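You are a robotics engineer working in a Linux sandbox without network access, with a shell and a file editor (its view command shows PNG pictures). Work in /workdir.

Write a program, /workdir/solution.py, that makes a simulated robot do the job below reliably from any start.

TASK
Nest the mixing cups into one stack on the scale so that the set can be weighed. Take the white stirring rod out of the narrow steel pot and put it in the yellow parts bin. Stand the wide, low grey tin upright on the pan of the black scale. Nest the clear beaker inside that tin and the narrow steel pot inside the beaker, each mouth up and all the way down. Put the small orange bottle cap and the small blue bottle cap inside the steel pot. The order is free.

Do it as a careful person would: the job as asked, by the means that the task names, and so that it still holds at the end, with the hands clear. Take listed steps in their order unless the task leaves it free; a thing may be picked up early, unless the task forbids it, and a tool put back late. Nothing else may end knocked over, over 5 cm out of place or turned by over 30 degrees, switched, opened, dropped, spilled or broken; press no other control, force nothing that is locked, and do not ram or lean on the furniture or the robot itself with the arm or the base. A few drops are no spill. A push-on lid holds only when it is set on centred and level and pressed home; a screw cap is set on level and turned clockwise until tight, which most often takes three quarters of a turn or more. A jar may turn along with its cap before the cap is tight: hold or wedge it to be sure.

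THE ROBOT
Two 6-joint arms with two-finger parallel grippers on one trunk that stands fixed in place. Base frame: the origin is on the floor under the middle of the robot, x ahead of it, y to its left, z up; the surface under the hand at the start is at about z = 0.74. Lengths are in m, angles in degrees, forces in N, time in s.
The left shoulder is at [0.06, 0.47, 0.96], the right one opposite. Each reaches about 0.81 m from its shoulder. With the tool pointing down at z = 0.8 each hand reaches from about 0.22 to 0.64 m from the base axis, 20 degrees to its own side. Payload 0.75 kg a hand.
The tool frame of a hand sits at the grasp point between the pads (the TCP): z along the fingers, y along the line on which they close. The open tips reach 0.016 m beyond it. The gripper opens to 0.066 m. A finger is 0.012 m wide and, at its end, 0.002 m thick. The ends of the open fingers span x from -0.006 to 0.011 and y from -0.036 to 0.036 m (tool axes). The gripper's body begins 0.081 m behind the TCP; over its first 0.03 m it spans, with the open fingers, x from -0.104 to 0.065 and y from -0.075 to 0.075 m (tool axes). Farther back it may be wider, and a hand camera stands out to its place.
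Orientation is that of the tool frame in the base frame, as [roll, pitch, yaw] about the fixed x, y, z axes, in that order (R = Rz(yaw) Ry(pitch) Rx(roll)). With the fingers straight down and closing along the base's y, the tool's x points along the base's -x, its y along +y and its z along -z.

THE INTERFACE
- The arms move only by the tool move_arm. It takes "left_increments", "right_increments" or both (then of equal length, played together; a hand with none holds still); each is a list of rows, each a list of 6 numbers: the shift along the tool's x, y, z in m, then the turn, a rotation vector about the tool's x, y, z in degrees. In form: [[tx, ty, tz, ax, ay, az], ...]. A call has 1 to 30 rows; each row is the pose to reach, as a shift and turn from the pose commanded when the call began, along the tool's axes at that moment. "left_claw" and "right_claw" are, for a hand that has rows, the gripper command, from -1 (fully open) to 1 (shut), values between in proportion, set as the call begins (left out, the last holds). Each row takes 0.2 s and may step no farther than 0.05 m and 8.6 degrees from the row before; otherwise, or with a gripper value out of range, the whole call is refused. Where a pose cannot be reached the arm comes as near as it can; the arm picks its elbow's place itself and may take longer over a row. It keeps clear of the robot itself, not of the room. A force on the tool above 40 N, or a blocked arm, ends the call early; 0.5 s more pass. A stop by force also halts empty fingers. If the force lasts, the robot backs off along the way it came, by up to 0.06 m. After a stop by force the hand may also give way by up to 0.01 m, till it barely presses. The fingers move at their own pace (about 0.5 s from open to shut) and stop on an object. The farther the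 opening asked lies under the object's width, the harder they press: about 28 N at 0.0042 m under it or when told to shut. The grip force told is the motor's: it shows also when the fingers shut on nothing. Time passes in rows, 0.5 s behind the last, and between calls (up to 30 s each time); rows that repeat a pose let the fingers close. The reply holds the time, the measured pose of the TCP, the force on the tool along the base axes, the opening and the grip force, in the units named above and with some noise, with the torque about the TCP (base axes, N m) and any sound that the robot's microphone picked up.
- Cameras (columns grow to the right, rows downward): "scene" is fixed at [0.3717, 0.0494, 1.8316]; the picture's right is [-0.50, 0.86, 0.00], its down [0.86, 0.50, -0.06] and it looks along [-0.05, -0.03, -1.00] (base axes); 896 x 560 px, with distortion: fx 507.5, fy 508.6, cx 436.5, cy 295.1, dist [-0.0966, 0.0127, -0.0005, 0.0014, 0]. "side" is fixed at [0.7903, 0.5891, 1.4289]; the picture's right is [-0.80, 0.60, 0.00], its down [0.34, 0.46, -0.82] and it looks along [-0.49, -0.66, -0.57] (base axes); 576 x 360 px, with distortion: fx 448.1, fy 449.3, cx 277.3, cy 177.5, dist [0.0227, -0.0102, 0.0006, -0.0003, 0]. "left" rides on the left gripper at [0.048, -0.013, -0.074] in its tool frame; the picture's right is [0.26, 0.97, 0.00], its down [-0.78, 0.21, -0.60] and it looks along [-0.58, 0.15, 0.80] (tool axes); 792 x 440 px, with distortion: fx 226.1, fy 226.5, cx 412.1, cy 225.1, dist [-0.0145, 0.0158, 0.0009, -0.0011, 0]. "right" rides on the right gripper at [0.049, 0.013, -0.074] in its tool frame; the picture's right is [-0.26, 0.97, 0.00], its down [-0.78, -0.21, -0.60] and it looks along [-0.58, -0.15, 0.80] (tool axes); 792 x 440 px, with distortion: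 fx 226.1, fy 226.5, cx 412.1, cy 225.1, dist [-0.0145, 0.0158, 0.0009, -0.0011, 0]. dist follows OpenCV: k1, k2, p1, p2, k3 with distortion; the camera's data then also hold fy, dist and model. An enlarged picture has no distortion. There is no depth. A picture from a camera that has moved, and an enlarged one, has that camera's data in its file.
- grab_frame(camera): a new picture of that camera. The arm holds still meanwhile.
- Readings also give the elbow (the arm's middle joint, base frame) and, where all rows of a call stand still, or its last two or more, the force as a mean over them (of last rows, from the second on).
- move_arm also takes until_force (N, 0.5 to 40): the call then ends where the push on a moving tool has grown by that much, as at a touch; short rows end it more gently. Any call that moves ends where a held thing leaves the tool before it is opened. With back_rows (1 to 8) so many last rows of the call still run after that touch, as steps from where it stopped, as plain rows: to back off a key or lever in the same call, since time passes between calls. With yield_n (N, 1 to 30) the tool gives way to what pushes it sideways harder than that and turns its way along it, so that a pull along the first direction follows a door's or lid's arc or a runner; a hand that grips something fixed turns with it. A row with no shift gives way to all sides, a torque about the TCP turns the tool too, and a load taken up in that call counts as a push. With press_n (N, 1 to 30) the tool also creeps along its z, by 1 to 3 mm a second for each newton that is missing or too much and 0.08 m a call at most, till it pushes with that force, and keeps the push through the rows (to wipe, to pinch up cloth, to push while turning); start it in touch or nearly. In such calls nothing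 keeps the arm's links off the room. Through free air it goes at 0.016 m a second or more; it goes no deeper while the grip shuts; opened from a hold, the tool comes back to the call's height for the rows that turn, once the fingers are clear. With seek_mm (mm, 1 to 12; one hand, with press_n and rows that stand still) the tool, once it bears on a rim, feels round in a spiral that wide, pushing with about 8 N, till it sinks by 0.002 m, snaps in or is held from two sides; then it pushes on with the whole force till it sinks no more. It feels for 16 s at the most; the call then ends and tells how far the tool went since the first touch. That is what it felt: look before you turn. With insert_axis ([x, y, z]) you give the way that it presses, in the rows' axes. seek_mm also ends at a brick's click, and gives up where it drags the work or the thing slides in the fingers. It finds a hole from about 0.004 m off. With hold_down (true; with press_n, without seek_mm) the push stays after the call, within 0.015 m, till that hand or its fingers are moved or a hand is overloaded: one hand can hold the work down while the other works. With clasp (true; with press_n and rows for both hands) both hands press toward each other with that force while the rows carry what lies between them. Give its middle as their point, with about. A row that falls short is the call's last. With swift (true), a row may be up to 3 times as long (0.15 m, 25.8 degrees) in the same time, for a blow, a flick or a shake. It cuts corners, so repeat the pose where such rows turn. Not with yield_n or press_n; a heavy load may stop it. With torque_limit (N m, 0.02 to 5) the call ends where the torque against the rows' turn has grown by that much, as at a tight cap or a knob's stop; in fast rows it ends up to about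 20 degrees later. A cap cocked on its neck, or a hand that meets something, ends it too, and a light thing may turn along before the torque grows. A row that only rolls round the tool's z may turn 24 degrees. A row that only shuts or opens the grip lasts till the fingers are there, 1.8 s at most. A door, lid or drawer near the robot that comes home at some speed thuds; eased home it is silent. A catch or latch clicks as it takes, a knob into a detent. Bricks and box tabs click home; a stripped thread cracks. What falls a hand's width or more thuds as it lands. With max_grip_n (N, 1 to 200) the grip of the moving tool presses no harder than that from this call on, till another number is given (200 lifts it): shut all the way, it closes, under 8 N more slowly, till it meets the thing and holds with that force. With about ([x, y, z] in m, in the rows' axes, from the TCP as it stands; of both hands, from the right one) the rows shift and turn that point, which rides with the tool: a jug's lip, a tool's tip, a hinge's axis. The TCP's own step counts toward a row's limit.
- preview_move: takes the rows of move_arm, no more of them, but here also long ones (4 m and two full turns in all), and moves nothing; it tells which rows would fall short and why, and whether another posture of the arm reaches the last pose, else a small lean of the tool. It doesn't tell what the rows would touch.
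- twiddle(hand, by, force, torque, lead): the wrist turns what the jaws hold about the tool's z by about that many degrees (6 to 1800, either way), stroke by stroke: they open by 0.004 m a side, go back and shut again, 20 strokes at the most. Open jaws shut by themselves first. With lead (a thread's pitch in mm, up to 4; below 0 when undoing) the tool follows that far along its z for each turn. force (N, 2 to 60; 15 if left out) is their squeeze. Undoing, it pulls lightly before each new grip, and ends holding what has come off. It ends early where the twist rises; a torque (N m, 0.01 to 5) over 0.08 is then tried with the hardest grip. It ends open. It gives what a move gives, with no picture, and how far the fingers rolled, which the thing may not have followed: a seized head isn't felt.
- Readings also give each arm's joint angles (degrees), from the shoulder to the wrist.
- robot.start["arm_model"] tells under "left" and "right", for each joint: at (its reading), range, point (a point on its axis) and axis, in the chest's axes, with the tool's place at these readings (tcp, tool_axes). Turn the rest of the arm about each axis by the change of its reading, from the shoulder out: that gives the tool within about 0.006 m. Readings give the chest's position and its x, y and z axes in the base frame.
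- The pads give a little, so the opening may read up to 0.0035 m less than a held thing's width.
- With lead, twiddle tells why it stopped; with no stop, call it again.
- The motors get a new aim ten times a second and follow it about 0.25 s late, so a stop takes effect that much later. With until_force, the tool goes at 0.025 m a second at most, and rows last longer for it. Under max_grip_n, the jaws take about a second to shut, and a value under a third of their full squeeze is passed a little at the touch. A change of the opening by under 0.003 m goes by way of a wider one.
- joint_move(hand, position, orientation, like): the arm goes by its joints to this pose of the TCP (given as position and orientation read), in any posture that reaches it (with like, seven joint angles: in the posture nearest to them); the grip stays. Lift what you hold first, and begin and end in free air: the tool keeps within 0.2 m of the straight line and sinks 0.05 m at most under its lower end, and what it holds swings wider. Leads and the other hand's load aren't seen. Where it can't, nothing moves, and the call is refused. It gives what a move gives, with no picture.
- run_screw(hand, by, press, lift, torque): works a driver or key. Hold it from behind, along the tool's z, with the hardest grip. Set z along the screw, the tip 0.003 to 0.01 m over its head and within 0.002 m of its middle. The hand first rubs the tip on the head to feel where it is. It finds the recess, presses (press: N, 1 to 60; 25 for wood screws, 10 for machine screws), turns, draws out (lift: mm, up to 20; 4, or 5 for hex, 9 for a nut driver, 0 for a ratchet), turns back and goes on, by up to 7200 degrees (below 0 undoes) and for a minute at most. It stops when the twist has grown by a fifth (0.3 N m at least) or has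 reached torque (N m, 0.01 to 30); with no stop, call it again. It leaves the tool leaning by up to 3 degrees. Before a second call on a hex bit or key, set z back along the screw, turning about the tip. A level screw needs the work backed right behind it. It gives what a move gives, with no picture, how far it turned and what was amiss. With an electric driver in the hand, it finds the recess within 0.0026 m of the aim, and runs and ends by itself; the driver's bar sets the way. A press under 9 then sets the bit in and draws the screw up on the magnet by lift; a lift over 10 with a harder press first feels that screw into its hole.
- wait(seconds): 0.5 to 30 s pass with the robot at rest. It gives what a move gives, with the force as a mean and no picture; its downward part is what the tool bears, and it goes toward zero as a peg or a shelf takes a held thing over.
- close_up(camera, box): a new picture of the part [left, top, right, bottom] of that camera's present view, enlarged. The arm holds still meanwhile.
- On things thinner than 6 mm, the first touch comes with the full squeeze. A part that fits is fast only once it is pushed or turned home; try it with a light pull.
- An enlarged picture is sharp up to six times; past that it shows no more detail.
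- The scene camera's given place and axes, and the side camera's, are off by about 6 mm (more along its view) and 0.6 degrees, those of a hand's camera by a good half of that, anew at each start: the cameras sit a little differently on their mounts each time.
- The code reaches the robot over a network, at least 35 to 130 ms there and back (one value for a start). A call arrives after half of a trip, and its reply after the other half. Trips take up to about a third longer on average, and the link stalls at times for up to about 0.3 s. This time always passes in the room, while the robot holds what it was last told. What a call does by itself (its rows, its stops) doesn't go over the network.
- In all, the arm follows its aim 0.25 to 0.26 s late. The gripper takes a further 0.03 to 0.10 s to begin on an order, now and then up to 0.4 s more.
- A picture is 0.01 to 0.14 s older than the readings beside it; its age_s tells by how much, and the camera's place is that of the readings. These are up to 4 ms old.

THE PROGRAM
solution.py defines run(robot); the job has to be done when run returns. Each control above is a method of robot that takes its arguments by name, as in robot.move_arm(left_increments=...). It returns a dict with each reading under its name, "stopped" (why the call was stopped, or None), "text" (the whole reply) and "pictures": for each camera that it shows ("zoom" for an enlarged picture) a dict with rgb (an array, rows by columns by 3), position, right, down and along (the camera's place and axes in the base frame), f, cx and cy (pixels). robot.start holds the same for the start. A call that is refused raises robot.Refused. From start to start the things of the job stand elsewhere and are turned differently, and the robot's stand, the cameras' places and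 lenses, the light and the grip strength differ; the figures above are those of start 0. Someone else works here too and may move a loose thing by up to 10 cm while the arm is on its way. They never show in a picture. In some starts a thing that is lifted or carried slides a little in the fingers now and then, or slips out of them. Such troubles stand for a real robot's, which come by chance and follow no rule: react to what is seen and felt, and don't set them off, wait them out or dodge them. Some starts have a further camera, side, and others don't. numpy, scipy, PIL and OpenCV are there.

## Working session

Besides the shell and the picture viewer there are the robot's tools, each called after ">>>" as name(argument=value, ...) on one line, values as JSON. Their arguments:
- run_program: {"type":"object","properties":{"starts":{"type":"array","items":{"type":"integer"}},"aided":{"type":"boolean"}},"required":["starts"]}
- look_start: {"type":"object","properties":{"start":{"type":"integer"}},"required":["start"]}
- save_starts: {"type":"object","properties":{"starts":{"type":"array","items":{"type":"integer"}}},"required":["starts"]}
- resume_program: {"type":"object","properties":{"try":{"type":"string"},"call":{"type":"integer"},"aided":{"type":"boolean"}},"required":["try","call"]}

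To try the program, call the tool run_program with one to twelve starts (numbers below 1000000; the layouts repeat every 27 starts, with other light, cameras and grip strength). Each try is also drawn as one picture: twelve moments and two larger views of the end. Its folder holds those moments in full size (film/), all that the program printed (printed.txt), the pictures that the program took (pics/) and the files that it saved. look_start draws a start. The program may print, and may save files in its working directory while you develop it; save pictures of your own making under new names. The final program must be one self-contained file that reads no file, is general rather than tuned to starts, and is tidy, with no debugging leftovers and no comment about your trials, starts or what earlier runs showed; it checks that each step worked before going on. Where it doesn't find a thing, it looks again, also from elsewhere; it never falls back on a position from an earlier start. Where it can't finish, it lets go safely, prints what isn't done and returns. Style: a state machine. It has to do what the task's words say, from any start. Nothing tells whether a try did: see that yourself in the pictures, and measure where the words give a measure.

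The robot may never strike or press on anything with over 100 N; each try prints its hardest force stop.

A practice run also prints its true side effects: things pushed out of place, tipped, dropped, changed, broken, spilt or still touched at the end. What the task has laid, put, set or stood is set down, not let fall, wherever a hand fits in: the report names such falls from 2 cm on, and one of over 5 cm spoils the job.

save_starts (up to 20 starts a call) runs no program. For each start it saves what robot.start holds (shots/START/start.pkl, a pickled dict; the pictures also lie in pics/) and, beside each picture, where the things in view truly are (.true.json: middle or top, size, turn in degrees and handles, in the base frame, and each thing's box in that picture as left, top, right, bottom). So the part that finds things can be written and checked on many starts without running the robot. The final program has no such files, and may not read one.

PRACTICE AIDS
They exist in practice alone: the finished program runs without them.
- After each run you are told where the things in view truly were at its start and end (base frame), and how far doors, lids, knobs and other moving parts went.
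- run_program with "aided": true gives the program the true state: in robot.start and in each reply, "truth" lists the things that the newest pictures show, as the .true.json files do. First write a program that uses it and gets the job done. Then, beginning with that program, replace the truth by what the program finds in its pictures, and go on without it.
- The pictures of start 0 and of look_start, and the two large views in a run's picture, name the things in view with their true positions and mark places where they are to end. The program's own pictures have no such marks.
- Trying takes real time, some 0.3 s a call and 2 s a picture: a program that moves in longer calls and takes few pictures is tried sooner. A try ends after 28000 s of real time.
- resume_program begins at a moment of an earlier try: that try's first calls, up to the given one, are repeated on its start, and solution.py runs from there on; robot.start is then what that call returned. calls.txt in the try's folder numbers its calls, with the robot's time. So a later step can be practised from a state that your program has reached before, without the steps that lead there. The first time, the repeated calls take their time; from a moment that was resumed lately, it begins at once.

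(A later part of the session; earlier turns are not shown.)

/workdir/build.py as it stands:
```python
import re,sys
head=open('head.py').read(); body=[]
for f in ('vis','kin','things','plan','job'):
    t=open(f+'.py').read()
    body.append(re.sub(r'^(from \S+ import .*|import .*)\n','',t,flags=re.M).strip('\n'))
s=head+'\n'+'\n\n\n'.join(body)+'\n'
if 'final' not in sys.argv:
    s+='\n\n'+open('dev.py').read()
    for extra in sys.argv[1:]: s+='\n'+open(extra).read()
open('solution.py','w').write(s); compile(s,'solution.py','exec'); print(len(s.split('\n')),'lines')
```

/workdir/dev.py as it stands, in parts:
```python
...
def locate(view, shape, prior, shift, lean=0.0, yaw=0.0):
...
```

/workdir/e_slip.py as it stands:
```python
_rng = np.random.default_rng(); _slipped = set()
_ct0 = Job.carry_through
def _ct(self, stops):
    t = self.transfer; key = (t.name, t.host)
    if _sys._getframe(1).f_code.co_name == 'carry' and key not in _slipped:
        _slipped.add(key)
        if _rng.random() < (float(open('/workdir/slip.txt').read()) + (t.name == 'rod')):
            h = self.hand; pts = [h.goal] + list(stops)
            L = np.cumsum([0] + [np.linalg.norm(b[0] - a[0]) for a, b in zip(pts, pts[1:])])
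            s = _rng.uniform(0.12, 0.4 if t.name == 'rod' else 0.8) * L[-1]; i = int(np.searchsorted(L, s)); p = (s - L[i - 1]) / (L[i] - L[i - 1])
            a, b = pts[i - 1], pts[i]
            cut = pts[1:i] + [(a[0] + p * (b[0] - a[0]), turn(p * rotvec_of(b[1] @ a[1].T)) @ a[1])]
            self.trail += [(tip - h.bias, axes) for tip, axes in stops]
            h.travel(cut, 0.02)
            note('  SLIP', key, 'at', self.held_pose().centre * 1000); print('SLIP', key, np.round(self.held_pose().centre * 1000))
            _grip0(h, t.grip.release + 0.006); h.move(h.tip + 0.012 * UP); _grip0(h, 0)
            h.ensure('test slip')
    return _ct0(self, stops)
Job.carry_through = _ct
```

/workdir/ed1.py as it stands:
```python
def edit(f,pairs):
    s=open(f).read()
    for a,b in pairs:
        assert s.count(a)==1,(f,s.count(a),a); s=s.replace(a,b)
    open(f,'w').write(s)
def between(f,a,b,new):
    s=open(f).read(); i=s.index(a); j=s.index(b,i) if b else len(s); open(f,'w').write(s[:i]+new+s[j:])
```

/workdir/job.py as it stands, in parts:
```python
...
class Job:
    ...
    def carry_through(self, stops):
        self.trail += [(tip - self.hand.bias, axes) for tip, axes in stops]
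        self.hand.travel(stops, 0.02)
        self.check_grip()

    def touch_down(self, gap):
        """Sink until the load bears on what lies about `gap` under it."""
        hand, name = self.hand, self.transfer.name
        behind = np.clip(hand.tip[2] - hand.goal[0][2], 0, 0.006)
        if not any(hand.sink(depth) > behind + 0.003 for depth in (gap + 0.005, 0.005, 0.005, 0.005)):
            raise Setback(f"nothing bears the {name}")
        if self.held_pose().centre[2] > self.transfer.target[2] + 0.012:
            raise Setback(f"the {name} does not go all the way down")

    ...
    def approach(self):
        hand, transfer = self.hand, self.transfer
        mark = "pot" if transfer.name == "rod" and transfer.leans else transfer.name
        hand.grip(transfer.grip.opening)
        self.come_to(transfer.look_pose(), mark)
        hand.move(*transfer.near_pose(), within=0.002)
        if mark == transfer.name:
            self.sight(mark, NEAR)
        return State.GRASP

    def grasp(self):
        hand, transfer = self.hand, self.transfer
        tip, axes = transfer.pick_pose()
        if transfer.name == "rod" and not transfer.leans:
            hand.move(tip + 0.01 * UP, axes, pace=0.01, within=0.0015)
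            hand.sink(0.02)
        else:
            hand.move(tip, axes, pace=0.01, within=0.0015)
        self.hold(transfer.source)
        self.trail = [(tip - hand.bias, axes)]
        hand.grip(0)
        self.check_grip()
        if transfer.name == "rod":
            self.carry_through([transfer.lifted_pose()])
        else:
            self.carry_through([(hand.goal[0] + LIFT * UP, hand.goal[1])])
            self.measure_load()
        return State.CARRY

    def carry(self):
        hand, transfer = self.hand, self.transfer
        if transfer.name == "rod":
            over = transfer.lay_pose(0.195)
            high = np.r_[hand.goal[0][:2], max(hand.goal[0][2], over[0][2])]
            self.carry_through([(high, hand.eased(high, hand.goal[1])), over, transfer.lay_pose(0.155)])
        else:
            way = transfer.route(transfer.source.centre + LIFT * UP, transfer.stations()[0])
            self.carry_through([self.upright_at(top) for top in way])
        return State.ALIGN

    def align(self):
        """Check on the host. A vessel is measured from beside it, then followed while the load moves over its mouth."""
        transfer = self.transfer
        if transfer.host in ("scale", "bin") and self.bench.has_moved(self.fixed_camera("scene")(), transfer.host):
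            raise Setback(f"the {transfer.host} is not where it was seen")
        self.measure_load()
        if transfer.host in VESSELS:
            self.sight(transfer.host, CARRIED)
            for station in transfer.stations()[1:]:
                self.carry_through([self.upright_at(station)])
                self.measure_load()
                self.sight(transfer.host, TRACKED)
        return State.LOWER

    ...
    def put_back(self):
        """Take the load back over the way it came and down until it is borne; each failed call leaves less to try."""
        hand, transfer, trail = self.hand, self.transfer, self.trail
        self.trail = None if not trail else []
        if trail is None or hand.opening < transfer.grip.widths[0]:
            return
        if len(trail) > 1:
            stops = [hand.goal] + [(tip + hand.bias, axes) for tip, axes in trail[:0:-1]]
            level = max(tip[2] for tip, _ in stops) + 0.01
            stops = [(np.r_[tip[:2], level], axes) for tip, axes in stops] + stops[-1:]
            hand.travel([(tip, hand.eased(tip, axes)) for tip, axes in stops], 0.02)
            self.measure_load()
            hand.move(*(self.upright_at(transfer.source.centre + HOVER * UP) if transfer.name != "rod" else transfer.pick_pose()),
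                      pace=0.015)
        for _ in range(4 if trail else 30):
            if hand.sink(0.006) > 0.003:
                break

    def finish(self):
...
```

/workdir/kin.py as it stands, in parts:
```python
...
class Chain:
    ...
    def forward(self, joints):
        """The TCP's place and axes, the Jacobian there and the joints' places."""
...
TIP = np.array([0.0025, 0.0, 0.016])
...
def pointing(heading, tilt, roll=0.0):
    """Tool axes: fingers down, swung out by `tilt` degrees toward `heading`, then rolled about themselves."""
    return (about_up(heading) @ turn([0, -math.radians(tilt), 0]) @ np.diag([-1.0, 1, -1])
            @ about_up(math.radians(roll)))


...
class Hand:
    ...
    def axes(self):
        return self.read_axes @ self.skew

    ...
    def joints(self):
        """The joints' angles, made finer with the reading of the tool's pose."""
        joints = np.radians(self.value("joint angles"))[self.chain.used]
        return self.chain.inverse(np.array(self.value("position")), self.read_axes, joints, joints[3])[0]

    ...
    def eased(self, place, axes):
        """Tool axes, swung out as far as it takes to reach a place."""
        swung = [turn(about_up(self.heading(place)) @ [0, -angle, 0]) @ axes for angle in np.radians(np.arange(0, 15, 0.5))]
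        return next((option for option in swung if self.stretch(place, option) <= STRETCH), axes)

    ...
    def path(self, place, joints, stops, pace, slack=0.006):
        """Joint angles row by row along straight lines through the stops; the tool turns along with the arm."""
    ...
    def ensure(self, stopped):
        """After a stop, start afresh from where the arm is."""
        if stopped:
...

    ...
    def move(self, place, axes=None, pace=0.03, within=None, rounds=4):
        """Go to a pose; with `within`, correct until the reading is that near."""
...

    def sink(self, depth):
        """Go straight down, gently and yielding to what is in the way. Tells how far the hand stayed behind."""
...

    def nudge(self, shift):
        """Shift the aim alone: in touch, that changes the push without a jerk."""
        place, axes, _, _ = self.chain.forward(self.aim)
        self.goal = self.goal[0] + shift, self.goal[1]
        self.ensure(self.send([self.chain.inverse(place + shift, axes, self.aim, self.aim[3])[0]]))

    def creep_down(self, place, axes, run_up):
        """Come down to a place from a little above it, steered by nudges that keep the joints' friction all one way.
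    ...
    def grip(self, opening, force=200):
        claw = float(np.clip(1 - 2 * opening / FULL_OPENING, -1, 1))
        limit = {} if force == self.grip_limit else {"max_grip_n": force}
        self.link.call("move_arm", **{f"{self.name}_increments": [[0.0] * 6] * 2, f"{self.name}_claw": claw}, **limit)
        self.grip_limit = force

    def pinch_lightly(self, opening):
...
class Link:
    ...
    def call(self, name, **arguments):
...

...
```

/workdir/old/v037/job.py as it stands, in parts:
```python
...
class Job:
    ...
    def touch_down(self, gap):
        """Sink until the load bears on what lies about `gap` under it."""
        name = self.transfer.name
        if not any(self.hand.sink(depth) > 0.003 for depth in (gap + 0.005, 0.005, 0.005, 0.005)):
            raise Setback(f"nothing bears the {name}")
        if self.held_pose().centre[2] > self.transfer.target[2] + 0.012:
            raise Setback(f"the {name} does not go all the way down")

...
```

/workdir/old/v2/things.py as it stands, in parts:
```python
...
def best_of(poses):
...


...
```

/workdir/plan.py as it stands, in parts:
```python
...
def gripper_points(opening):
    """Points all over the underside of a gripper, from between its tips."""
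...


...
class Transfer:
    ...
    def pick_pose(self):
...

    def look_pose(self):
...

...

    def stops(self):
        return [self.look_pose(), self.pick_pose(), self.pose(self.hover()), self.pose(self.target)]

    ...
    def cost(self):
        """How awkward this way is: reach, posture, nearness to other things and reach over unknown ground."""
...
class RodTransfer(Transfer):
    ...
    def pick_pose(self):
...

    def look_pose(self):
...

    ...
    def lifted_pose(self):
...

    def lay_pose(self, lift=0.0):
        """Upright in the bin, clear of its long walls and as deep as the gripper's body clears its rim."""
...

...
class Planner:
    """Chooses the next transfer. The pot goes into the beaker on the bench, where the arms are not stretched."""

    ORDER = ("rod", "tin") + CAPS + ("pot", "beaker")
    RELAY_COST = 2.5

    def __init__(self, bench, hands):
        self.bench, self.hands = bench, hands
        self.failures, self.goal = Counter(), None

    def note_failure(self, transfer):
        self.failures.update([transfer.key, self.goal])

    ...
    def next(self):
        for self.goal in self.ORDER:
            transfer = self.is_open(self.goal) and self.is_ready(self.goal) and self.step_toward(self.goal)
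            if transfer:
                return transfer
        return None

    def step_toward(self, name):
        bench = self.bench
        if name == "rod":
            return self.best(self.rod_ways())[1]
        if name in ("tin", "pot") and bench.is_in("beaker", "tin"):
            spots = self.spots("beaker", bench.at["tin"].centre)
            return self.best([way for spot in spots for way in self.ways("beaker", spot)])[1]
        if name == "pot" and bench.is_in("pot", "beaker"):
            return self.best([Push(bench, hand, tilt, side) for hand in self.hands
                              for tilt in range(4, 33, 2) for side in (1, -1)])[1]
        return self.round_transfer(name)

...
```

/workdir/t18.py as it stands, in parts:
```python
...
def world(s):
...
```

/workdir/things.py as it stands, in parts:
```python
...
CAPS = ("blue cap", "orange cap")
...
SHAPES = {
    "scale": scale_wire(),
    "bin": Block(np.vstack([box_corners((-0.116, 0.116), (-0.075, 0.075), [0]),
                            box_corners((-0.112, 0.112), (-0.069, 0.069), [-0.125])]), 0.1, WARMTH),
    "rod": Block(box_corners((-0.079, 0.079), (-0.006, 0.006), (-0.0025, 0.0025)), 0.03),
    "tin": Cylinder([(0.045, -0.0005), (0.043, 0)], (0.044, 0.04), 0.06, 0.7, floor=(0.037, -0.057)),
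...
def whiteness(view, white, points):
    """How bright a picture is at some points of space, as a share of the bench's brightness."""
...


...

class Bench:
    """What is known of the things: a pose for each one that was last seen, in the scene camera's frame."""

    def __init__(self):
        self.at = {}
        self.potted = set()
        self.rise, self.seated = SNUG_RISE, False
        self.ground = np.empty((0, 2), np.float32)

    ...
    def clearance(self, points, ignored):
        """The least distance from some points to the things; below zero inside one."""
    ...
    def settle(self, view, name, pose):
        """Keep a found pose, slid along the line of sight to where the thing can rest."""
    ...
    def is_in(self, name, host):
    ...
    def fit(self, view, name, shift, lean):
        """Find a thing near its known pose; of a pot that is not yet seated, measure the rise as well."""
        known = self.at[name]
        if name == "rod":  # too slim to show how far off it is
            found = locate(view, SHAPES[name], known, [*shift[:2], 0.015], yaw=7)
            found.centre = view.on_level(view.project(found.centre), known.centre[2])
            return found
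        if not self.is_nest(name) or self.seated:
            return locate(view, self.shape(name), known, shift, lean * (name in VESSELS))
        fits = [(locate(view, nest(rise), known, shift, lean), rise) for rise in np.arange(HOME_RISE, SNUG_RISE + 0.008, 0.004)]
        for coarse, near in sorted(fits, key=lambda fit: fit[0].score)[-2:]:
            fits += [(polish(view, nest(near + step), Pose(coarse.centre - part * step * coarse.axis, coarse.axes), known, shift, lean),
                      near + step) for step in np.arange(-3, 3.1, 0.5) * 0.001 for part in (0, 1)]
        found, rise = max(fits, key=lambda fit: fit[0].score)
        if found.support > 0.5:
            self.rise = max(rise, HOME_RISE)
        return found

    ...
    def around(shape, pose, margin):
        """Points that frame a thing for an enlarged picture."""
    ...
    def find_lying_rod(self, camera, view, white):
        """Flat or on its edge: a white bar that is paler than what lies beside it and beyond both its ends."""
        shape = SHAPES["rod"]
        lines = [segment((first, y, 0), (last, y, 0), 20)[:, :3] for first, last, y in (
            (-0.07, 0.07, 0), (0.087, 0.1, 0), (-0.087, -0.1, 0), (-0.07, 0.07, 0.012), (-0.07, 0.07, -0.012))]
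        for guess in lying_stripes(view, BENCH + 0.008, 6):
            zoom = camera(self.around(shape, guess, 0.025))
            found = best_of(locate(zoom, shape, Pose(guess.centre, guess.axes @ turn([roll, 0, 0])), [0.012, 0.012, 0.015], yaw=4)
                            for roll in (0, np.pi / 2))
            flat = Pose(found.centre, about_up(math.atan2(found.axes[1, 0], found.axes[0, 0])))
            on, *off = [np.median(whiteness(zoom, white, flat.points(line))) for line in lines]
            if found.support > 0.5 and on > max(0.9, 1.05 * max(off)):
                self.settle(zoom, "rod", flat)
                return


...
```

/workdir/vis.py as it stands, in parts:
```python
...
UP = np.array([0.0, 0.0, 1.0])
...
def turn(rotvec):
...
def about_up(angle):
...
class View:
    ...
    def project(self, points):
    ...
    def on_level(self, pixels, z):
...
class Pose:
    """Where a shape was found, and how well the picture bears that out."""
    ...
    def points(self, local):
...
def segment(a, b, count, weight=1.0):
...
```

```bash
cd /workdir && grep -v "^   L.*\(confirm\|fit_upright\)" runs/039_start189/log.txt | cut -c1-210 | sed -n 18,62p; echo ......;  grep -v "^   L.*\(confirm\|fit_upright\)" runs/039_start208/log.txt | cut -c1-210 | sed -n 18,70p
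```

```text
  SLIP ('rod', 'bin') at [344.7 144.8 931.6]
  !! stretch 0.455 F [5.7, -5.2, 2.9] tip [344.6 100.4 971.5] goal [346.7 100.  972. ]
  !! #22 None | left joints allow a turn about the tool's z of: [120.0, -230.0] heard: thud
  XX Blocked the left arm stopped: test slip
RECOVER #24 t=41 real 94 w 0.0000 tip [346.7  99.4 984.2] bias [-16.4  12.5   0.1] skew [-0.9 -1.9  0.3]
SURVEY #28 t=50 real 103
   L024 #37 <genexpr> rod off [ -0.6  -1.8 -12.8] lean [ 0. -0.] sup 0.82 seen 1.00
   L025 #37 <genexpr> rod off [-0.6 -1.6 -0.2] lean [-0.  -0.1] sup 0.45 seen 1.00
  AT scale [473. -52. 758.] bin [443. 255. 865.] tin [ 313. -219.  800.] beaker [ 510. -241.  835.] pot [303. 136. 820.] blue cap [ 285. -114.  756.] orange cap [284.  16. 756.] rod [335.  68. 742.] missing []
PLAN #37 t=50 real 136
  ==> ('rod', 'left', -1, 0.0, 0) host bin tilt -18 cost 5.8 0
APPROACH #38 t=50 real 137 w 0.0199 tip [ 254.   403.9 1075.9] bias [-16.4  12.5   0.1] skew [-0.9 -1.9  0.3]
   L026 #41 fit rod off [  7.3   6.1 -13.6] lean [-0.  0.] sup 0.91 seen 1.00
   mv [ 1.9  0.7 -0.5] [ 1.8  1.  -0.5] [ 0.3 -1.9  3.1] [-0.8  0.9 -1.1] q [-13.1  81.3 -41.4]
   L027 #46 fit rod off [  1.2  -2.8 -10.2] lean [-0.  0.] sup 0.87 seen 1.00
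GRASP #46 t=72 real 152 w 0.0399 tip [331.8  61.8 769.9] bias [-21.9   7.2   0.1] skew [-0.9 -1.9  0.3]
   mv [ 1.4  0.4 -1.5] [1.9 1.7 0.7] [2.2 1.3 0.4] [2.4 1.1 0.3] q [-13.5  78.2 -41.3]
   sink #51 20.0 lag 13.8 side [ 0.9 -0.9] F [-6.6, 11.4, 21.7] w 0.0414 
  !! stretch 0.553 F [-2.2, 4.9, 1.4] tip [336.4  66.8 746.9] goal [335.1  68.4 732.5]
  !! #52 stopped in row 1 (left hand): the force on the tool passed its limit at 40 N (the readings are from after the stop); the commanded pose is now the measured one | left joints allow a turn about the tool
   shut #52 w 0.0334 Fg 0.1 tip [ 1.3 -1.6  4.4]
  XX Setback the rod is not held as it should be
RECOVER #52 t=80 real 160 w 0.0334 tip [336.4  66.8 746.9] bias [-21.9   7.2   0.1] skew [-0.9 -1.9  0.3]
   sink #54 6.0 lag 20.2 side [-0.2 -0. ] F [-2.1, 1.9, 3.4] w 0.0334 EST mid [-109.9 -188.3] TRUE mid [-103. -179.] tilt 90 z [0.74, 0.745] EST foot z 0.7406
SURVEY #58 t=91 real 171
   L035 #67 <genexpr> rod off [  1.    7.8 -18. ] lean [ 0. -0.] sup 0.87 seen 1.00
   L036 #67 <genexpr> rod off [0.5 0.7 1.8] lean [0.1 0.4] sup 0.46 seen 1.00
  AT scale [473. -52. 758.] bin [443. 255. 865.] tin [ 313. -219.  800.] beaker [ 510. -241.  835.] pot [303. 136. 820.] blue cap [ 285. -114.  756.] orange cap [284.  16. 756.] rod [339.  76. 742.] missing []
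PLAN #67 t=91 real 199
  ==> ('rod', 'left', -1, 0.0, 0) host bin tilt -18 cost 5.1 0
APPROACH #68 t=91 real 200 w 0.0204 tip [ 264.7  399.6 1079.2] bias [-19.1   9.1   0.1] skew [-0.9 -1.9  0.3]
   L037 #71 fit rod off [-2.7 -2.4 12.8] lean [ 0. -0.] sup 0.79 seen 1.00
   L038 #74 fit rod off [ 1.3 -6.8 -9.5] lean [-0.  0.] sup 0.86 seen 1.00
GRASP #74 t=111 real 212 w 0.0403 tip [336.4  70.8 770.2] bias [-18.7  18.1   0.1] skew [-0.9 -1.9  0.3]
   sink #77 20.0 lag 13.6 side [ 2.1 -4.3] F [-6.6, 10.5, 18.5] w 0.0412 
  !! stretch 0.556 F [-3.5, 5.4, -1.9] tip [338.8  70.7 745.4] goal [339.1  75.8 732.5]
  !! #78 stopped in row 1 (left hand): the force on the tool passed its limit at 40 N (the readings are from after the stop); the commanded pose is now the measured one | left joints allow a turn about the tool
   shut #78 w 0.0199 Fg 3.4 tip [-0.3 -5.1  2.9]
  XX Setback the rod is not held as it should be
RECOVER #78 t=117 real 218 w 0.0199 tip [338.8  70.7 745.4] bias [-18.7  18.1   0.1] skew [-0.9 -1.9  0.3]
   sink #80 6.0 lag 18.9 side [0.  0.3] F [1.1, -1.8, 5.1] w 0.0212 EST mid [-107.4 -180.5] TRUE mid [-102. -181.] tilt 90 z [0.74, 0.745] EST foot z 0.7394
SURVEY #84 t=128 real 230
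   L046 #93 <genexpr> rod off [ 3.1  3.6 -7.5] lean [ 0. -0.] sup 0.86 seen 1.00
   L047 #93 <genexpr> rod off [ 0.1 -3.2  0.1] lean [0.  0.2] sup 0.47 seen 1.00
  AT scale [473. -52. 758.] bin [443. 255. 865.] tin [ 313. -219.  800.] beaker [ 510. -241.  835.] pot [303. 136. 820.] blue cap [ 285. -114.  756.] orange cap [284.  16. 756.] rod [340.  75. 742.] missing []
......
  SLIP ('rod', 'bin') at [324.9 198.6 930.5]
  XX Blocked the left arm stopped: test slip
RECOVER #25 t=40 real 94 w 0.0000 tip [326.8 155.4 984.6] bias [-13.7  -1.6   2.6] skew [ 1.4 -1.  -0.6]
SURVEY #29 t=48 real 104
   L024 #38 <genexpr> rod off [-2.9 -4.9 -6.8] lean [-0.  0.] sup 0.52 seen 1.00
   L025 #38 <genexpr> rod off [  1.7 -10.5  -4.8] lean [-0.   1.7] sup 0.65 seen 1.00
  AT scale [457.  18. 758.] bin [437. 284. 865.] tin [ 400. -278.  800.] beaker [ 479. -125.  835.] pot [287. 206. 820.] blue cap [269. -45. 756.] orange cap [267.  85. 756.] rod [325. 118. 742.] missing []
PLAN #38 t=48 real 137
  ==> ('rod', 'left', 1, 0.0, 0) host bin tilt 0 cost 6.8 0
APPROACH #39 t=48 real 138 w 0.0200 tip [ 255.7  387.2 1081.8] bias [-13.7  -1.6   2.6] skew [ 1.4 -1.  -0.6]
   L026 #43 fit rod off [  2.6  22.6 -10.3] lean [-0. -0.] sup 0.56 seen 1.00
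   L027 #46 fit rod off [ -5.1   0.7 -13.1] lean [ 0. -0.] sup 0.55 seen 0.90
GRASP #46 t=71 real 155 w 0.0400 tip [329.3 122.2 771.5] bias [-13.3 -15.6   2.6] skew [ 1.4 -1.  -0.6]
   mv [ 5.6 -2.2  8. ] [ 7.  -2.5  7.3] [ 6.  -1.5  7.3] [ 5.9 -0.4  7.2] q [ -1.5  46.  142.2]
  !! stretch 0.436 F [-4.6, 4.2, -0.5] tip [330.6 115.4 759.6] goal [324.8 117.5 732.5]
  !! #51 stopped in row 3 (left hand): the force on the tool passed its limit at 40 N (the readings are from after the stop); the commanded pose is now the measured one | left joints allow a turn about the tool
  XX Blocked the left arm stopped: stopped in row 3 (left hand): the force on the tool passed its limit at 40 N (the readings are from after the stop); the commanded pose is now the measured one
RECOVER #51 t=78 real 164 w 0.0400 tip [330.6 115.4 759.6] bias [-13.3 -15.6   2.6] skew [ 1.4 -1.  -0.6]
SURVEY #54 t=89 real 174
   L035 #63 <genexpr> rod off [ 0.3  0.7 -3.4] lean [-0.  0.] sup 0.41 seen 1.00
   L036 #63 <genexpr> rod off [  1.5 -11.7  -3. ] lean [-0.   1.8] sup 0.63 seen 1.00
  AT scale [457.  18. 758.] bin [437. 285. 865.] tin [ 400. -278.  800.] beaker [ 479. -125.  835.] pot [287. 206. 820.] blue cap [269. -45. 756.] orange cap [267.  85. 756.] rod [325. 117. 742.] missing []
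PLAN #63 t=89 real 201
  ==> ('rod', 'left', -1, 0.0, 0) host bin tilt -0 cost 6.9 0
APPROACH #64 t=89 real 202 w 0.0400 tip [ 251.3  382.  1083.5] bias [-15.2 -10.7   2.6] skew [ 1.4 -1.  -0.6]
   L037 #67 fit rod off [-6.8  9.2  6.1] lean [ 0. -0.] sup 0.55 seen 0.82
   L038 #70 fit rod off [-1.3 -0.4  8.2] lean [ 0. -0.] sup 0.52 seen 0.87
GRASP #70 t=107 real 213 w 0.0400 tip [325.5 120.3 772.6] bias [ -8.1 -14.6   2.6] skew [ 1.4 -1.  -0.6]
   sink #72 20.0 lag 9.5 side [ 1.4 -1.1] F [-11.7, 17.2, 23.2] w 0.0388 
   shut #73 w 0.0039 Fg 29.8 tip [10.8 -1.5 -0.5]
  load [ 0.8 -1.2 -0.5] lean [ 0.2 -0.2] w 0.0038
CARRY #74 t=113 real 221 w 0.0038 tip [326.  117.6 781.6] bias [ -8.1 -14.6   2.6] skew [ 1.4 -1.  -0.6]
ALIGN #75 t=119 real 227 w 0.0038 tip [436.1 284.2 932.3] bias [ -8.1 -14.6   2.6] skew [ 1.4 -1.  -0.6]
   L039 #76 has_moved bin off [-0.6 -0.5 -0.5] lean [0. 0.] sup 0.93 seen 0.56
  load [ 0.8 -1.2 -0.5] lean [0.3 0.5] w 0.0038
LOWER #76 t=119 real 230 w 0.0038 tip [436.1 284.2 932.3] bias [ -8.1 -14.6   2.6] skew [ 1.4 -1.  -0.6]
   sink #79 8.0 lag -0.0 side [-0.2 -0.5] F [2.6, -0.5, 5.6] w 0.0038 EST mid [-3.  -2.5] TRUE mid [-11.  35.] tilt 108 z [0.765, 0.827] EST foot z 0.7815
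RELEASE #79 t=124 real 237 w 0.0038 tip [434.9 281.7 777. ] bias [ -8.1 -14.6   2.6] skew [ 1.4 -1.  -0.6]
  !! stretch 0.423 F [-0.5, 0.3, -0.7] tip [434.9 281.7 776.9] goal [436.9 285.3 777. ]
  !! #80 None | left joints allow a turn about the tool's z of: [110.0, -230.0] heard: thud stops so far: 1, the hardest at 40 N
SURVEY #83 t=132 real 246
  AT scale [456.  17. 758.] bin [437. 287. 865.] tin [ 400. -278.  800.] beaker [ 479. -125.  835.] pot [282. 207. 820.] blue cap [269. -45. 756.] orange cap [267.  85. 756.] rod [437. 287. 746.] missing []
```

View /workdir/runs/039_start189/film.png

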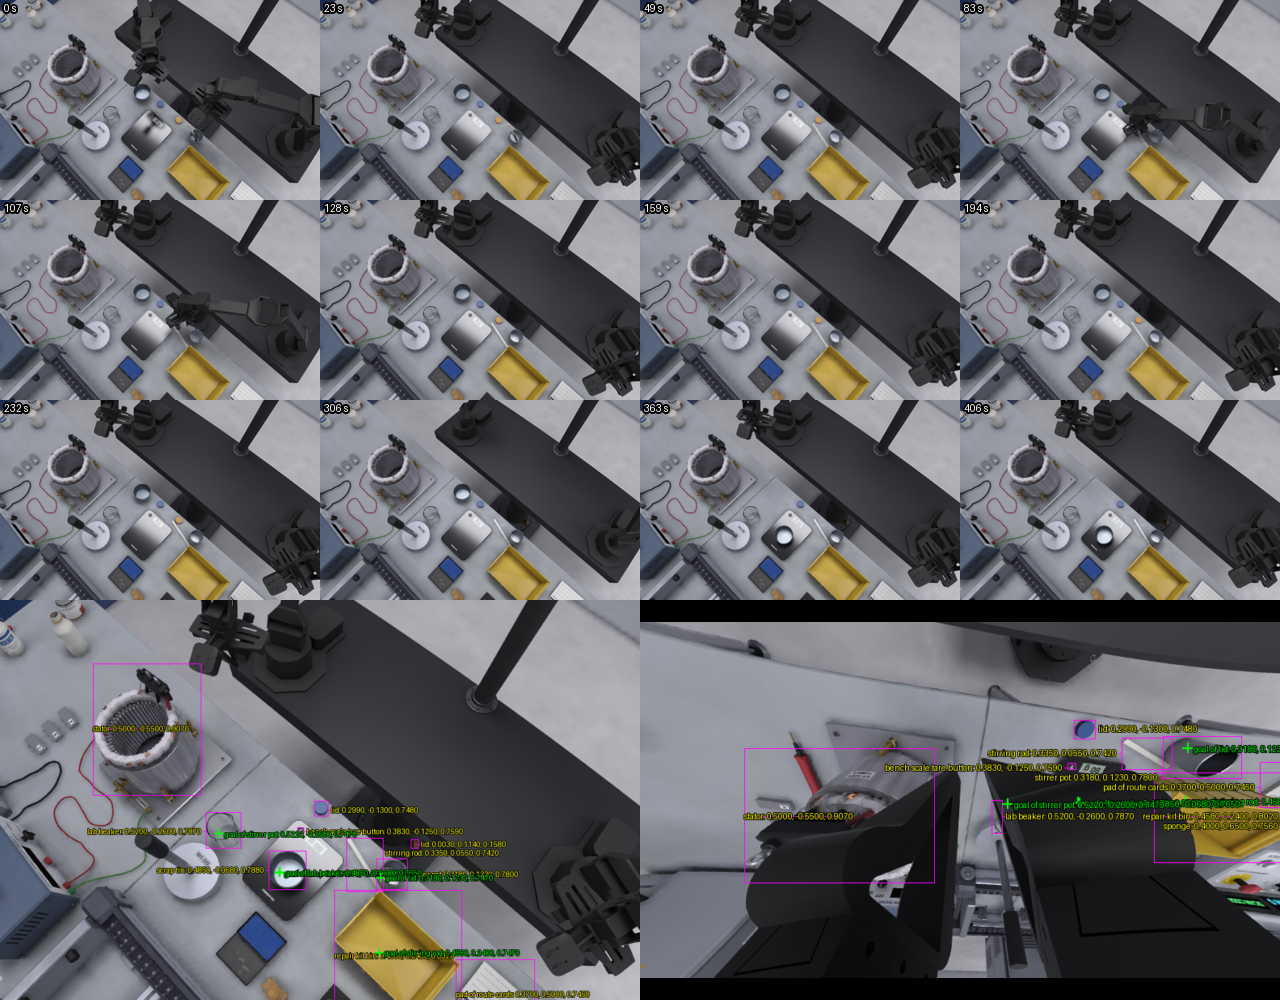

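```bash
cd /workdir && cat > t43.py <<'E'
from t18 import *
def carry_stops(t,hand):
    if hasattr(t,'carry_route'): return t.carry_route()
    lp=t.lifted_pose(); over=t.lay_pose(.195); high=np.r_[lp[0][:2],max(lp[0][2],over[0][2])]
    return [(high,hand.eased(high,lp[1])),over,t.lay_pose(.155)]
for s in range(int(sys.argv[1]),int(sys.argv[2])):
    B,hands=world(s); P=Planner(B,hands); t=P.next(); h=t.hand
    q=h.path(h.tip,h.joints(),[t.look_pose(),t.pick_pose(),t.lifted_pose()],.03)[-1]; h.goal=t.lifted_pose()
    tip,ax=t.pick_pose(); rod=(B.at['rod'].points(segment((-.08,0,0),(.08,0,0),17)[:,:3])-tip)@ax
    rows=h.path(h.goal[0],q,carry_stops(t,h),.005); g=[]
    for j in rows:
        at,A,_,_=h.chain.forward(j); p=at+A@TIP+rod@A.T
        g.append((B.clearance(p,['rod','pot']),B.clearance(p,['rod','bin']),B.clearance(at+A@TIP+gripper_points(.004)@A.T,['rod']),p[0,2]))
    g=np.array(g)*1000; k=g[:,0].argmin()
    print(s,t.key,'head %.0f'%(np.degrees(t.heading-t.azimuth+np.pi)%360-180),'cost %.1f'%t.cost(),'rod-bin %.0f at %d/%d (low z %.0f)  rod-pot %.0f  hand %.0f'%(g[k,0],k,len(g),g[k,3],g[:,1].min(),g[:,2].min()),'q4 %.0f..%.0f'%(np.degrees(min(j[3] for j in rows)),np.degrees(max(j[3] for j in rows))),flush=True)
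E
(python t43.py 0 14 > v/p1.txt 2>&1 &  python t43.py 14 27 > v/p2.txt 2>&1; wait); cat v/p1.txt v/p2.txt | cut -c1-230; grep -n "==> ('rod" runs/039_start213/log.txt runs/037_*/log.txt | cut -c1-150
```

```text
0 ('rod', 'left', 1, 0.062, 0) head -1 cost 0.3 rod-bin 19 at 17/52 (low z 883)  rod-pot 30  hand 67 q4 -0..43
1 ('rod', 'left', 1, 0.062, 0) head -30 cost 1.5 rod-bin 24 at 20/52 (low z 888)  rod-pot 30  hand 67 q4 -0..47
2 ('rod', 'left', 1, 0.062, 0) head -17 cost 0.4 rod-bin 16 at 13/46 (low z 879)  rod-pot 30  hand 67 q4 -0..45
3 ('rod', 'left', 1, 0.062, 0) head -160 cost 2.8 rod-bin 32 at 70/71 (low z 897)  rod-pot 30  hand 67 q4 -7..45
4 ('rod', 'left', 1, 0.062, 0) head 5 cost 0.4 rod-bin 22 at 15/44 (low z 885)  rod-pot 30  hand 67 q4 -0..47
5 ('rod', 'left', 1, 0.062, 0) head -21 cost 0.4 rod-bin 17 at 13/45 (low z 879)  rod-pot 30  hand 67 q4 -0..48
6 ('rod', 'left', 1, 0.062, 0) head -180 cost 2.1 rod-bin 32 at 65/66 (low z 897)  rod-pot 30  hand 67 q4 -6..45
7 ('rod', 'left', 1, 0.062, 0) head -7 cost 0.3 rod-bin 23 at 15/45 (low z 884)  rod-pot 30  hand 67 q4 -0..47
8 ('rod', 'left', 1, 0.062, 0) head -97 cost 0.8 rod-bin 17 at 20/63 (low z 880)  rod-pot 30  hand 67 q4 -0..41
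9 ('rod', 'left', 1, 0.062, 0) head -19 cost 0.9 rod-bin 18 at 13/42 (low z 882)  rod-pot 30  hand 67 q4 -0..46
10 ('rod', 'left', 1, 0.062, 0) head -34 cost 2.0 rod-bin 23 at 18/50 (low z 886)  rod-pot 30  hand 67 q4 -0..46
11 ('rod', 'left', 1, 0.062, 0) head -20 cost 1.4 rod-bin 21 at 19/53 (low z 885)  rod-pot 30  hand 67 q4 -0..39
12 ('rod', 'left', 1, 0.062, 0) head 167 cost 2.1 rod-bin 32 at 64/65 (low z 897)  rod-pot 30  hand 67 q4 -4..43
13 ('rod', 'left', 1, 0.062, 0) head -180 cost 2.2 rod-bin 32 at 65/66 (low z 897)  rod-pot 30  hand 67 q4 -6..45
14 ('rod', 'left', 1, 0.062, 0) head -4 cost 0.3 rod-bin 17 at 11/40 (low z 879)  rod-pot 30  hand 67 q4 -0..47
15 ('rod', 'left', 1, 0.062, 0) head -95 cost 0.8 rod-bin 13 at 17/59 (low z 877)  rod-pot 30  hand 67 q4 -0..43
16 ('rod', 'left', 1, 0.062, 0) head -2 cost 0.3 rod-bin 15 at 10/39 (low z 877)  rod-pot 30  hand 67 q4 -0..48
17 ('rod', 'left', 1, 0.062, 0) head 76 cost 0.8 rod-bin 20 at 24/68 (low z 884)  rod-pot 30  hand 67 q4 0..43
18 ('rod', 'left', 1, 0.062, 0) head -180 cost 2.0 rod-bin 32 at 65/66 (low z 897)  rod-pot 30  hand 67 q4 -9..40
19 ('rod', 'left', 1, 0.062, 0) head 5 cost 0.3 rod-bin 25 at 18/49 (low z 887)  rod-pot 30  hand 67 q4 -0..48
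20 ('rod', 'left', 1, 0.062, 0) head 10 cost 0.3 rod-bin 27 at 20/51 (low z 889)  rod-pot 30  hand 67 q4 -0..47
21 ('rod', 'left', 1, 0.062, 0) head -180 cost 2.1 rod-bin 32 at 65/66 (low z 897)  rod-pot 30  hand 67 q4 -5..47
22 ('rod', 'left', 1, 0.062, 0) head 153 cost 2.0 rod-bin 32 at 70/71 (low z 897)  rod-pot 30  hand 67 q4 -3..43
23 ('rod', 'left', 1, 0.062, 0) head -180 cost 2.1 rod-bin 32 at 65/66 (low z 897)  rod-pot 30  hand 67 q4 -6..46
24 ('rod', 'left', 1, 0.062, 0) head 175 cost 2.1 rod-bin 32 at 60/61 (low z 897)  rod-pot 30  hand 67 q4 -4..44
25 ('rod', 'left', 1, 0.062, 0) head 0 cost 0.3 rod-bin 17 at 13/45 (low z 879)  rod-pot 30  hand 67 q4 -0..43
26 ('rod', 'left', 1, 0.062, 0) head -164 cost 4.4 rod-bin 32 at 59/60 (low z 897)  rod-pot 30  hand 67 q4 -7..44
runs/039_start213/log.txt:19:  ==> ('rod', 'left', 1, 0.062, 0) host bin tilt 43 cost 3.6 0
runs/037_start167/log.txt:19:  ==> ('rod', 'left', 1, 0) host bin tilt 42 cost 0.4 0
runs/037_start179/log.txt:19:  ==> ('rod', 'left', 1, 0) host bin tilt 42 cost 0.8 0
runs/037_start184/log.txt:19:  ==> ('rod', 'left', 1, 0) host bin tilt 42 cost 2.0 0
runs/037_start190/log.txt:19:  ==> ('rod', 'left', 1, 0) host bin tilt 43 cost 1.7 0
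runs/037_start192/log.txt:21:  ==> ('rod', 'left', 1, 0) host bin tilt 42 cost 3.0 0
runs/037_start196/log.txt:19:  ==> ('rod', 'left', 1, 0) host bin tilt 42 cost 0.4 0
runs/037_start199/log.txt:19:  ==> ('rod', 'left', 1, 0) host bin tilt 42 cost 2.0 0
runs/037_start210/log.txt:19:  ==> ('rod', 'left', 1, 0) host bin tilt 42 cost 2.1 0
runs/037_start211/log.txt:19:  ==> ('rod', 'left', 1, 0) host bin tilt 42 cost 1.3 0
runs/037_start215/log.txt:19:  ==> ('rod', 'left', 1, 0) host bin tilt 42 cost 4.9 0
```

```bash
cd /workdir && python - <<'E'
from ed1 import *
edit('things.py',[
('''        if name == "rod":  # too slim to show how far off it is
            found = locate(view, SHAPES[name], known, [*shift[:2], 0.015], yaw=7)
            found.centre = view.on_level(view.project(found.centre), known.centre[2])
            return found
''','''        if name == "rod":
            return fit_lying_rod(view, known, shift[0])
'''),
('''            found = best_of(locate(zoom, shape, Pose(guess.centre, guess.axes @ turn([roll, 0, 0])), [0.012, 0.012, 0.015], yaw=4)
                            for roll in (0, np.pi / 2))
            flat = Pose(found.centre, about_up(math.atan2(found.axes[1, 0], found.axes[0, 0])))
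            on, *off = [np.median(whiteness(zoom, white, flat.points(line))) for line in lines]
            if found.support > 0.5 and on > max(0.9, 1.05 * max(off)):
                self.settle(zoom, "rod", flat)
                return
''','''            found = fit_lying_rod(zoom, guess, 0.012)
            on, *off = [np.median(whiteness(zoom, white, found.points(line))) for line in lines]
            if found.support > 0.5 and on > max(0.9, 1.05 * max(off)):
                self.settle(zoom, "rod", found)
                return
'''),
('''        """Flat or on its edge: a white bar that is paler than what lies beside it and beyond both its ends."""
        shape = SHAPES["rod"]
''','''        """A white bar that is paler than what lies beside it and beyond both its ends."""
'''),
('''            zoom = camera(self.around(shape, guess, 0.025))
            found = fit_lying''','''            zoom = camera(self.around(SHAPES["rod"], guess, 0.025))
            found = fit_lying'''),
('''class Bench:''','''def fit_lying_rod(view, guess, leeway):
    """The rod near a guess, flat or on its edge. It is too slim to show its distance, so it is kept on that level."""
    found = best_of(locate(view, SHAPES["rod"], Pose(guess.centre, guess.axes @ turn([roll, 0, 0])),
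                           [leeway, leeway, 0.015], yaw=7) for roll in (0, np.pi / 2))
    found.centre = view.on_level(view.project(found.centre), guess.centre[2])
    found.axes = about_up(math.atan2(found.axes[1, 0], found.axes[0, 0]))
    return found


class Bench:'''),
])
edit('kin.py',[
('''    def nudge(self, shift):''','''    def feel_down(self, depths):
        """Sink step by step until something bears the hand. Tells whether it does."""
        behind = np.clip(self.tip[2] - self.goal[0][2], 0, 0.006)
        return any(self.sink(depth) > behind + 0.003 for depth in depths)

    def nudge(self, shift):'''),
('''        self.link.call("move_arm", **{f"{self.name}_increments": [[0.0] * 6] * 2, f"{self.name}_claw": claw}, **limit)
        self.grip_limit = force
''','''        order = {f"{self.name}_increments": [[0.0] * 6] * 2, f"{self.name}_claw": claw}
        if force != self.grip_limit:
            order["max_grip_n"] = self.grip_limit = force
        self.ensure(self.link.call("move_arm", **order)["stopped"])
'''),
('''        limit = {} if force == self.grip_limit else {"max_grip_n": force}
''',''),
])
edit('plan.py',[
('''    def stops(self):
        return [self.look_pose(), self.pick_pose(), self.lifted_pose()''','''    def flight(self):
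        """Poses from the lifted one to over the bin; the free end swings up before it nears the bin's rim."""
        over = self.lay_pose(0.195)
        high = np.r_[self.lifted_pose()[0][:2], over[0][2]]
        return [(high, self.hand.eased(high, pointing(self.azimuth, 0, self.roll))), over, self.lay_pose(0.155)]

    def stops(self):
        return [self.look_pose(), self.pick_pose(), self.lifted_pose()'''),
('''    ORDER = ("rod", "tin") + CAPS + ("pot", "beaker")
''','''    NESTING = ("tin", *CAPS, "pot", "beaker")
'''),
('''        for self.goal in self.ORDER:
''','''        """The rod leaves the pot first; if it lies elsewhere, it waits until the bench around it is clear."""
        for self.goal in ("rod", *self.NESTING) if self.bench.is_in("rod", "pot") else (*self.NESTING, "rod"):
'''),
])
edit('job.py',[
('''        hand, name = self.hand, self.transfer.name
        behind = np.clip(hand.tip[2] - hand.goal[0][2], 0, 0.006)
        if not any(hand.sink(depth) > behind + 0.003 for depth in (gap + 0.005, 0.005, 0.005, 0.005)):
''','''        name = self.transfer.name
        if not self.hand.feel_down((gap + 0.005, 0.005, 0.005, 0.005)):
'''),
('''            hand.move(tip + 0.01 * UP, axes, pace=0.01, within=0.0015)
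            hand.sink(0.02)
''','''            hand.creep_down(tip + 0.01 * UP, axes, 0.008)
            hand.feel_down([0.003] * 9)
            hand.nudge(hand.tip - hand.goal[0])
'''),
('''            over = transfer.lay_pose(0.195)
            high = np.r_[hand.goal[0][:2], max(hand.goal[0][2], over[0][2])]
            self.carry_through([(high, hand.eased(high, hand.goal[1])), over, transfer.lay_pose(0.155)])
''','''            self.carry_through(transfer.flight())
'''),
('''        for _ in range(4 if trail else 30):
            if hand.sink(0.006) > 0.003:
                break
''','''        hand.feel_down([0.006] * (4 if trail else 30))
'''),
('''        hand, transfer = self.hand, self.transfer
        if transfer.name == "rod":
            self.carry_through(transfer.flight())''','''        transfer = self.transfer
        if transfer.name == "rod":
            self.carry_through(transfer.flight())'''),
])
E
sed -i "s/hasattr(t,'carry_route'): return t.carry_route()/1: return t.flight()/" t43.py
(python t43.py 0 14 > v/p1.txt 2>&1 &  python t43.py 14 27 > v/p2.txt 2>&1; wait); cat v/p1.txt v/p2.txt | cut -c1-230; grep -n "def grip" -A8 kin.py
```

```text
0 ('rod', 'left', 1, 0.062, 0) head -1 cost 0.3 rod-bin 32 at 55/56 (low z 897)  rod-pot 36  hand 67 q4 -0..32
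1 ('rod', 'left', 1, 0.062, 0) head -30 cost 1.5 rod-bin 32 at 55/56 (low z 897)  rod-pot 36  hand 67 q4 -0..38
2 ('rod', 'left', 1, 0.062, 0) head -17 cost 0.4 rod-bin 32 at 49/50 (low z 897)  rod-pot 36  hand 67 q4 -0..35
3 ('rod', 'left', 1, 0.062, 0) head -160 cost 2.8 rod-bin 32 at 74/75 (low z 897)  rod-pot 36  hand 67 q4 -0..36
4 ('rod', 'left', 1, 0.062, 0) head 5 cost 0.4 rod-bin 32 at 47/48 (low z 897)  rod-pot 36  hand 67 q4 -0..37
5 ('rod', 'left', 1, 0.062, 0) head -21 cost 0.4 rod-bin 32 at 48/49 (low z 897)  rod-pot 36  hand 67 q4 -0..38
6 ('rod', 'left', 1, 0.062, 0) head -180 cost 2.1 rod-bin 32 at 69/70 (low z 897)  rod-pot 36  hand 67 q4 -0..35
7 ('rod', 'left', 1, 0.062, 0) head -7 cost 0.3 rod-bin 32 at 48/49 (low z 897)  rod-pot 36  hand 67 q4 -0..38
8 ('rod', 'left', 1, 0.062, 0) head -97 cost 0.8 rod-bin 32 at 66/67 (low z 897)  rod-pot 35  hand 67 q4 -0..33
9 ('rod', 'left', 1, 0.062, 0) head -19 cost 0.9 rod-bin 32 at 45/46 (low z 897)  rod-pot 36  hand 67 q4 -0..36
10 ('rod', 'left', 1, 0.062, 0) head -34 cost 2.0 rod-bin 32 at 53/54 (low z 897)  rod-pot 36  hand 67 q4 -0..36
11 ('rod', 'left', 1, 0.062, 0) head -20 cost 1.4 rod-bin 32 at 56/57 (low z 897)  rod-pot 35  hand 67 q4 -0..29
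12 ('rod', 'left', 1, 0.062, 0) head 167 cost 2.1 rod-bin 32 at 68/69 (low z 897)  rod-pot 36  hand 67 q4 -0..33
13 ('rod', 'left', 1, 0.062, 0) head -180 cost 2.2 rod-bin 32 at 69/70 (low z 897)  rod-pot 36  hand 67 q4 -0..35
14 ('rod', 'left', 1, 0.062, 0) head -4 cost 0.3 rod-bin 32 at 43/44 (low z 897)  rod-pot 36  hand 67 q4 -0..38
15 ('rod', 'left', 1, 0.062, 0) head -95 cost 0.8 rod-bin 32 at 62/63 (low z 897)  rod-pot 36  hand 67 q4 -0..32
16 ('rod', 'left', 1, 0.062, 0) head -2 cost 0.3 rod-bin 32 at 42/43 (low z 897)  rod-pot 36  hand 67 q4 -0..39
17 ('rod', 'left', 1, 0.062, 0) head 76 cost 0.8 rod-bin 32 at 71/72 (low z 897)  rod-pot 36  hand 67 q4 -0..33
18 ('rod', 'left', 1, 0.062, 0) head -180 cost 2.0 rod-bin 32 at 69/70 (low z 897)  rod-pot 36  hand 67 q4 -0..30
19 ('rod', 'left', 1, 0.062, 0) head 5 cost 0.3 rod-bin 32 at 52/53 (low z 897)  rod-pot 36  hand 67 q4 -0..37
20 ('rod', 'left', 1, 0.062, 0) head 10 cost 0.3 rod-bin 32 at 54/55 (low z 897)  rod-pot 36  hand 67 q4 -0..37
21 ('rod', 'left', 1, 0.062, 0) head -180 cost 2.1 rod-bin 32 at 69/70 (low z 897)  rod-pot 36  hand 67 q4 -0..37
22 ('rod', 'left', 1, 0.062, 0) head 153 cost 2.0 rod-bin 32 at 74/75 (low z 897)  rod-pot 36  hand 67 q4 -0..33
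23 ('rod', 'left', 1, 0.062, 0) head -180 cost 2.1 rod-bin 32 at 69/70 (low z 897)  rod-pot 36  hand 67 q4 -0..36
24 ('rod', 'left', 1, 0.062, 0) head 175 cost 2.1 rod-bin 32 at 64/65 (low z 897)  rod-pot 36  hand 67 q4 -0..35
25 ('rod', 'left', 1, 0.062, 0) head 0 cost 0.3 rod-bin 32 at 48/49 (low z 897)  rod-pot 36  hand 67 q4 -0..32
26 ('rod', 'left', 1, 0.062, 0) head -164 cost 4.4 rod-bin 32 at 63/64 (low z 897)  rod-pot 36  hand 67 q4 -0..35
282:    def grip(self, opening, force=200):
283-        claw = float(np.clip(1 - 2 * opening / FULL_OPENING, -1, 1))
284-        order = {f"{self.name}_increments": [[0.0] * 6] * 2, f"{self.name}_claw": claw}
285-        if force != self.grip_limit:
286-            order["max_grip_n"] = self.grip_limit = force
287-        self.ensure(self.link.call("move_arm", **order)["stopped"])
288-
289-    def pinch_lightly(self, opening):
290-        """Shut on a thin wall so that the fingers can slide along it; a touch that came too hard is made anew."""
```

```bash
cd /workdir && sed -i 's/_rng.uniform(0.12, 0.4 if/_rng.uniform(0.08, 0.25 if/' e_slip.py && python build.py e_slip.py
```

```text
2057 lines
```

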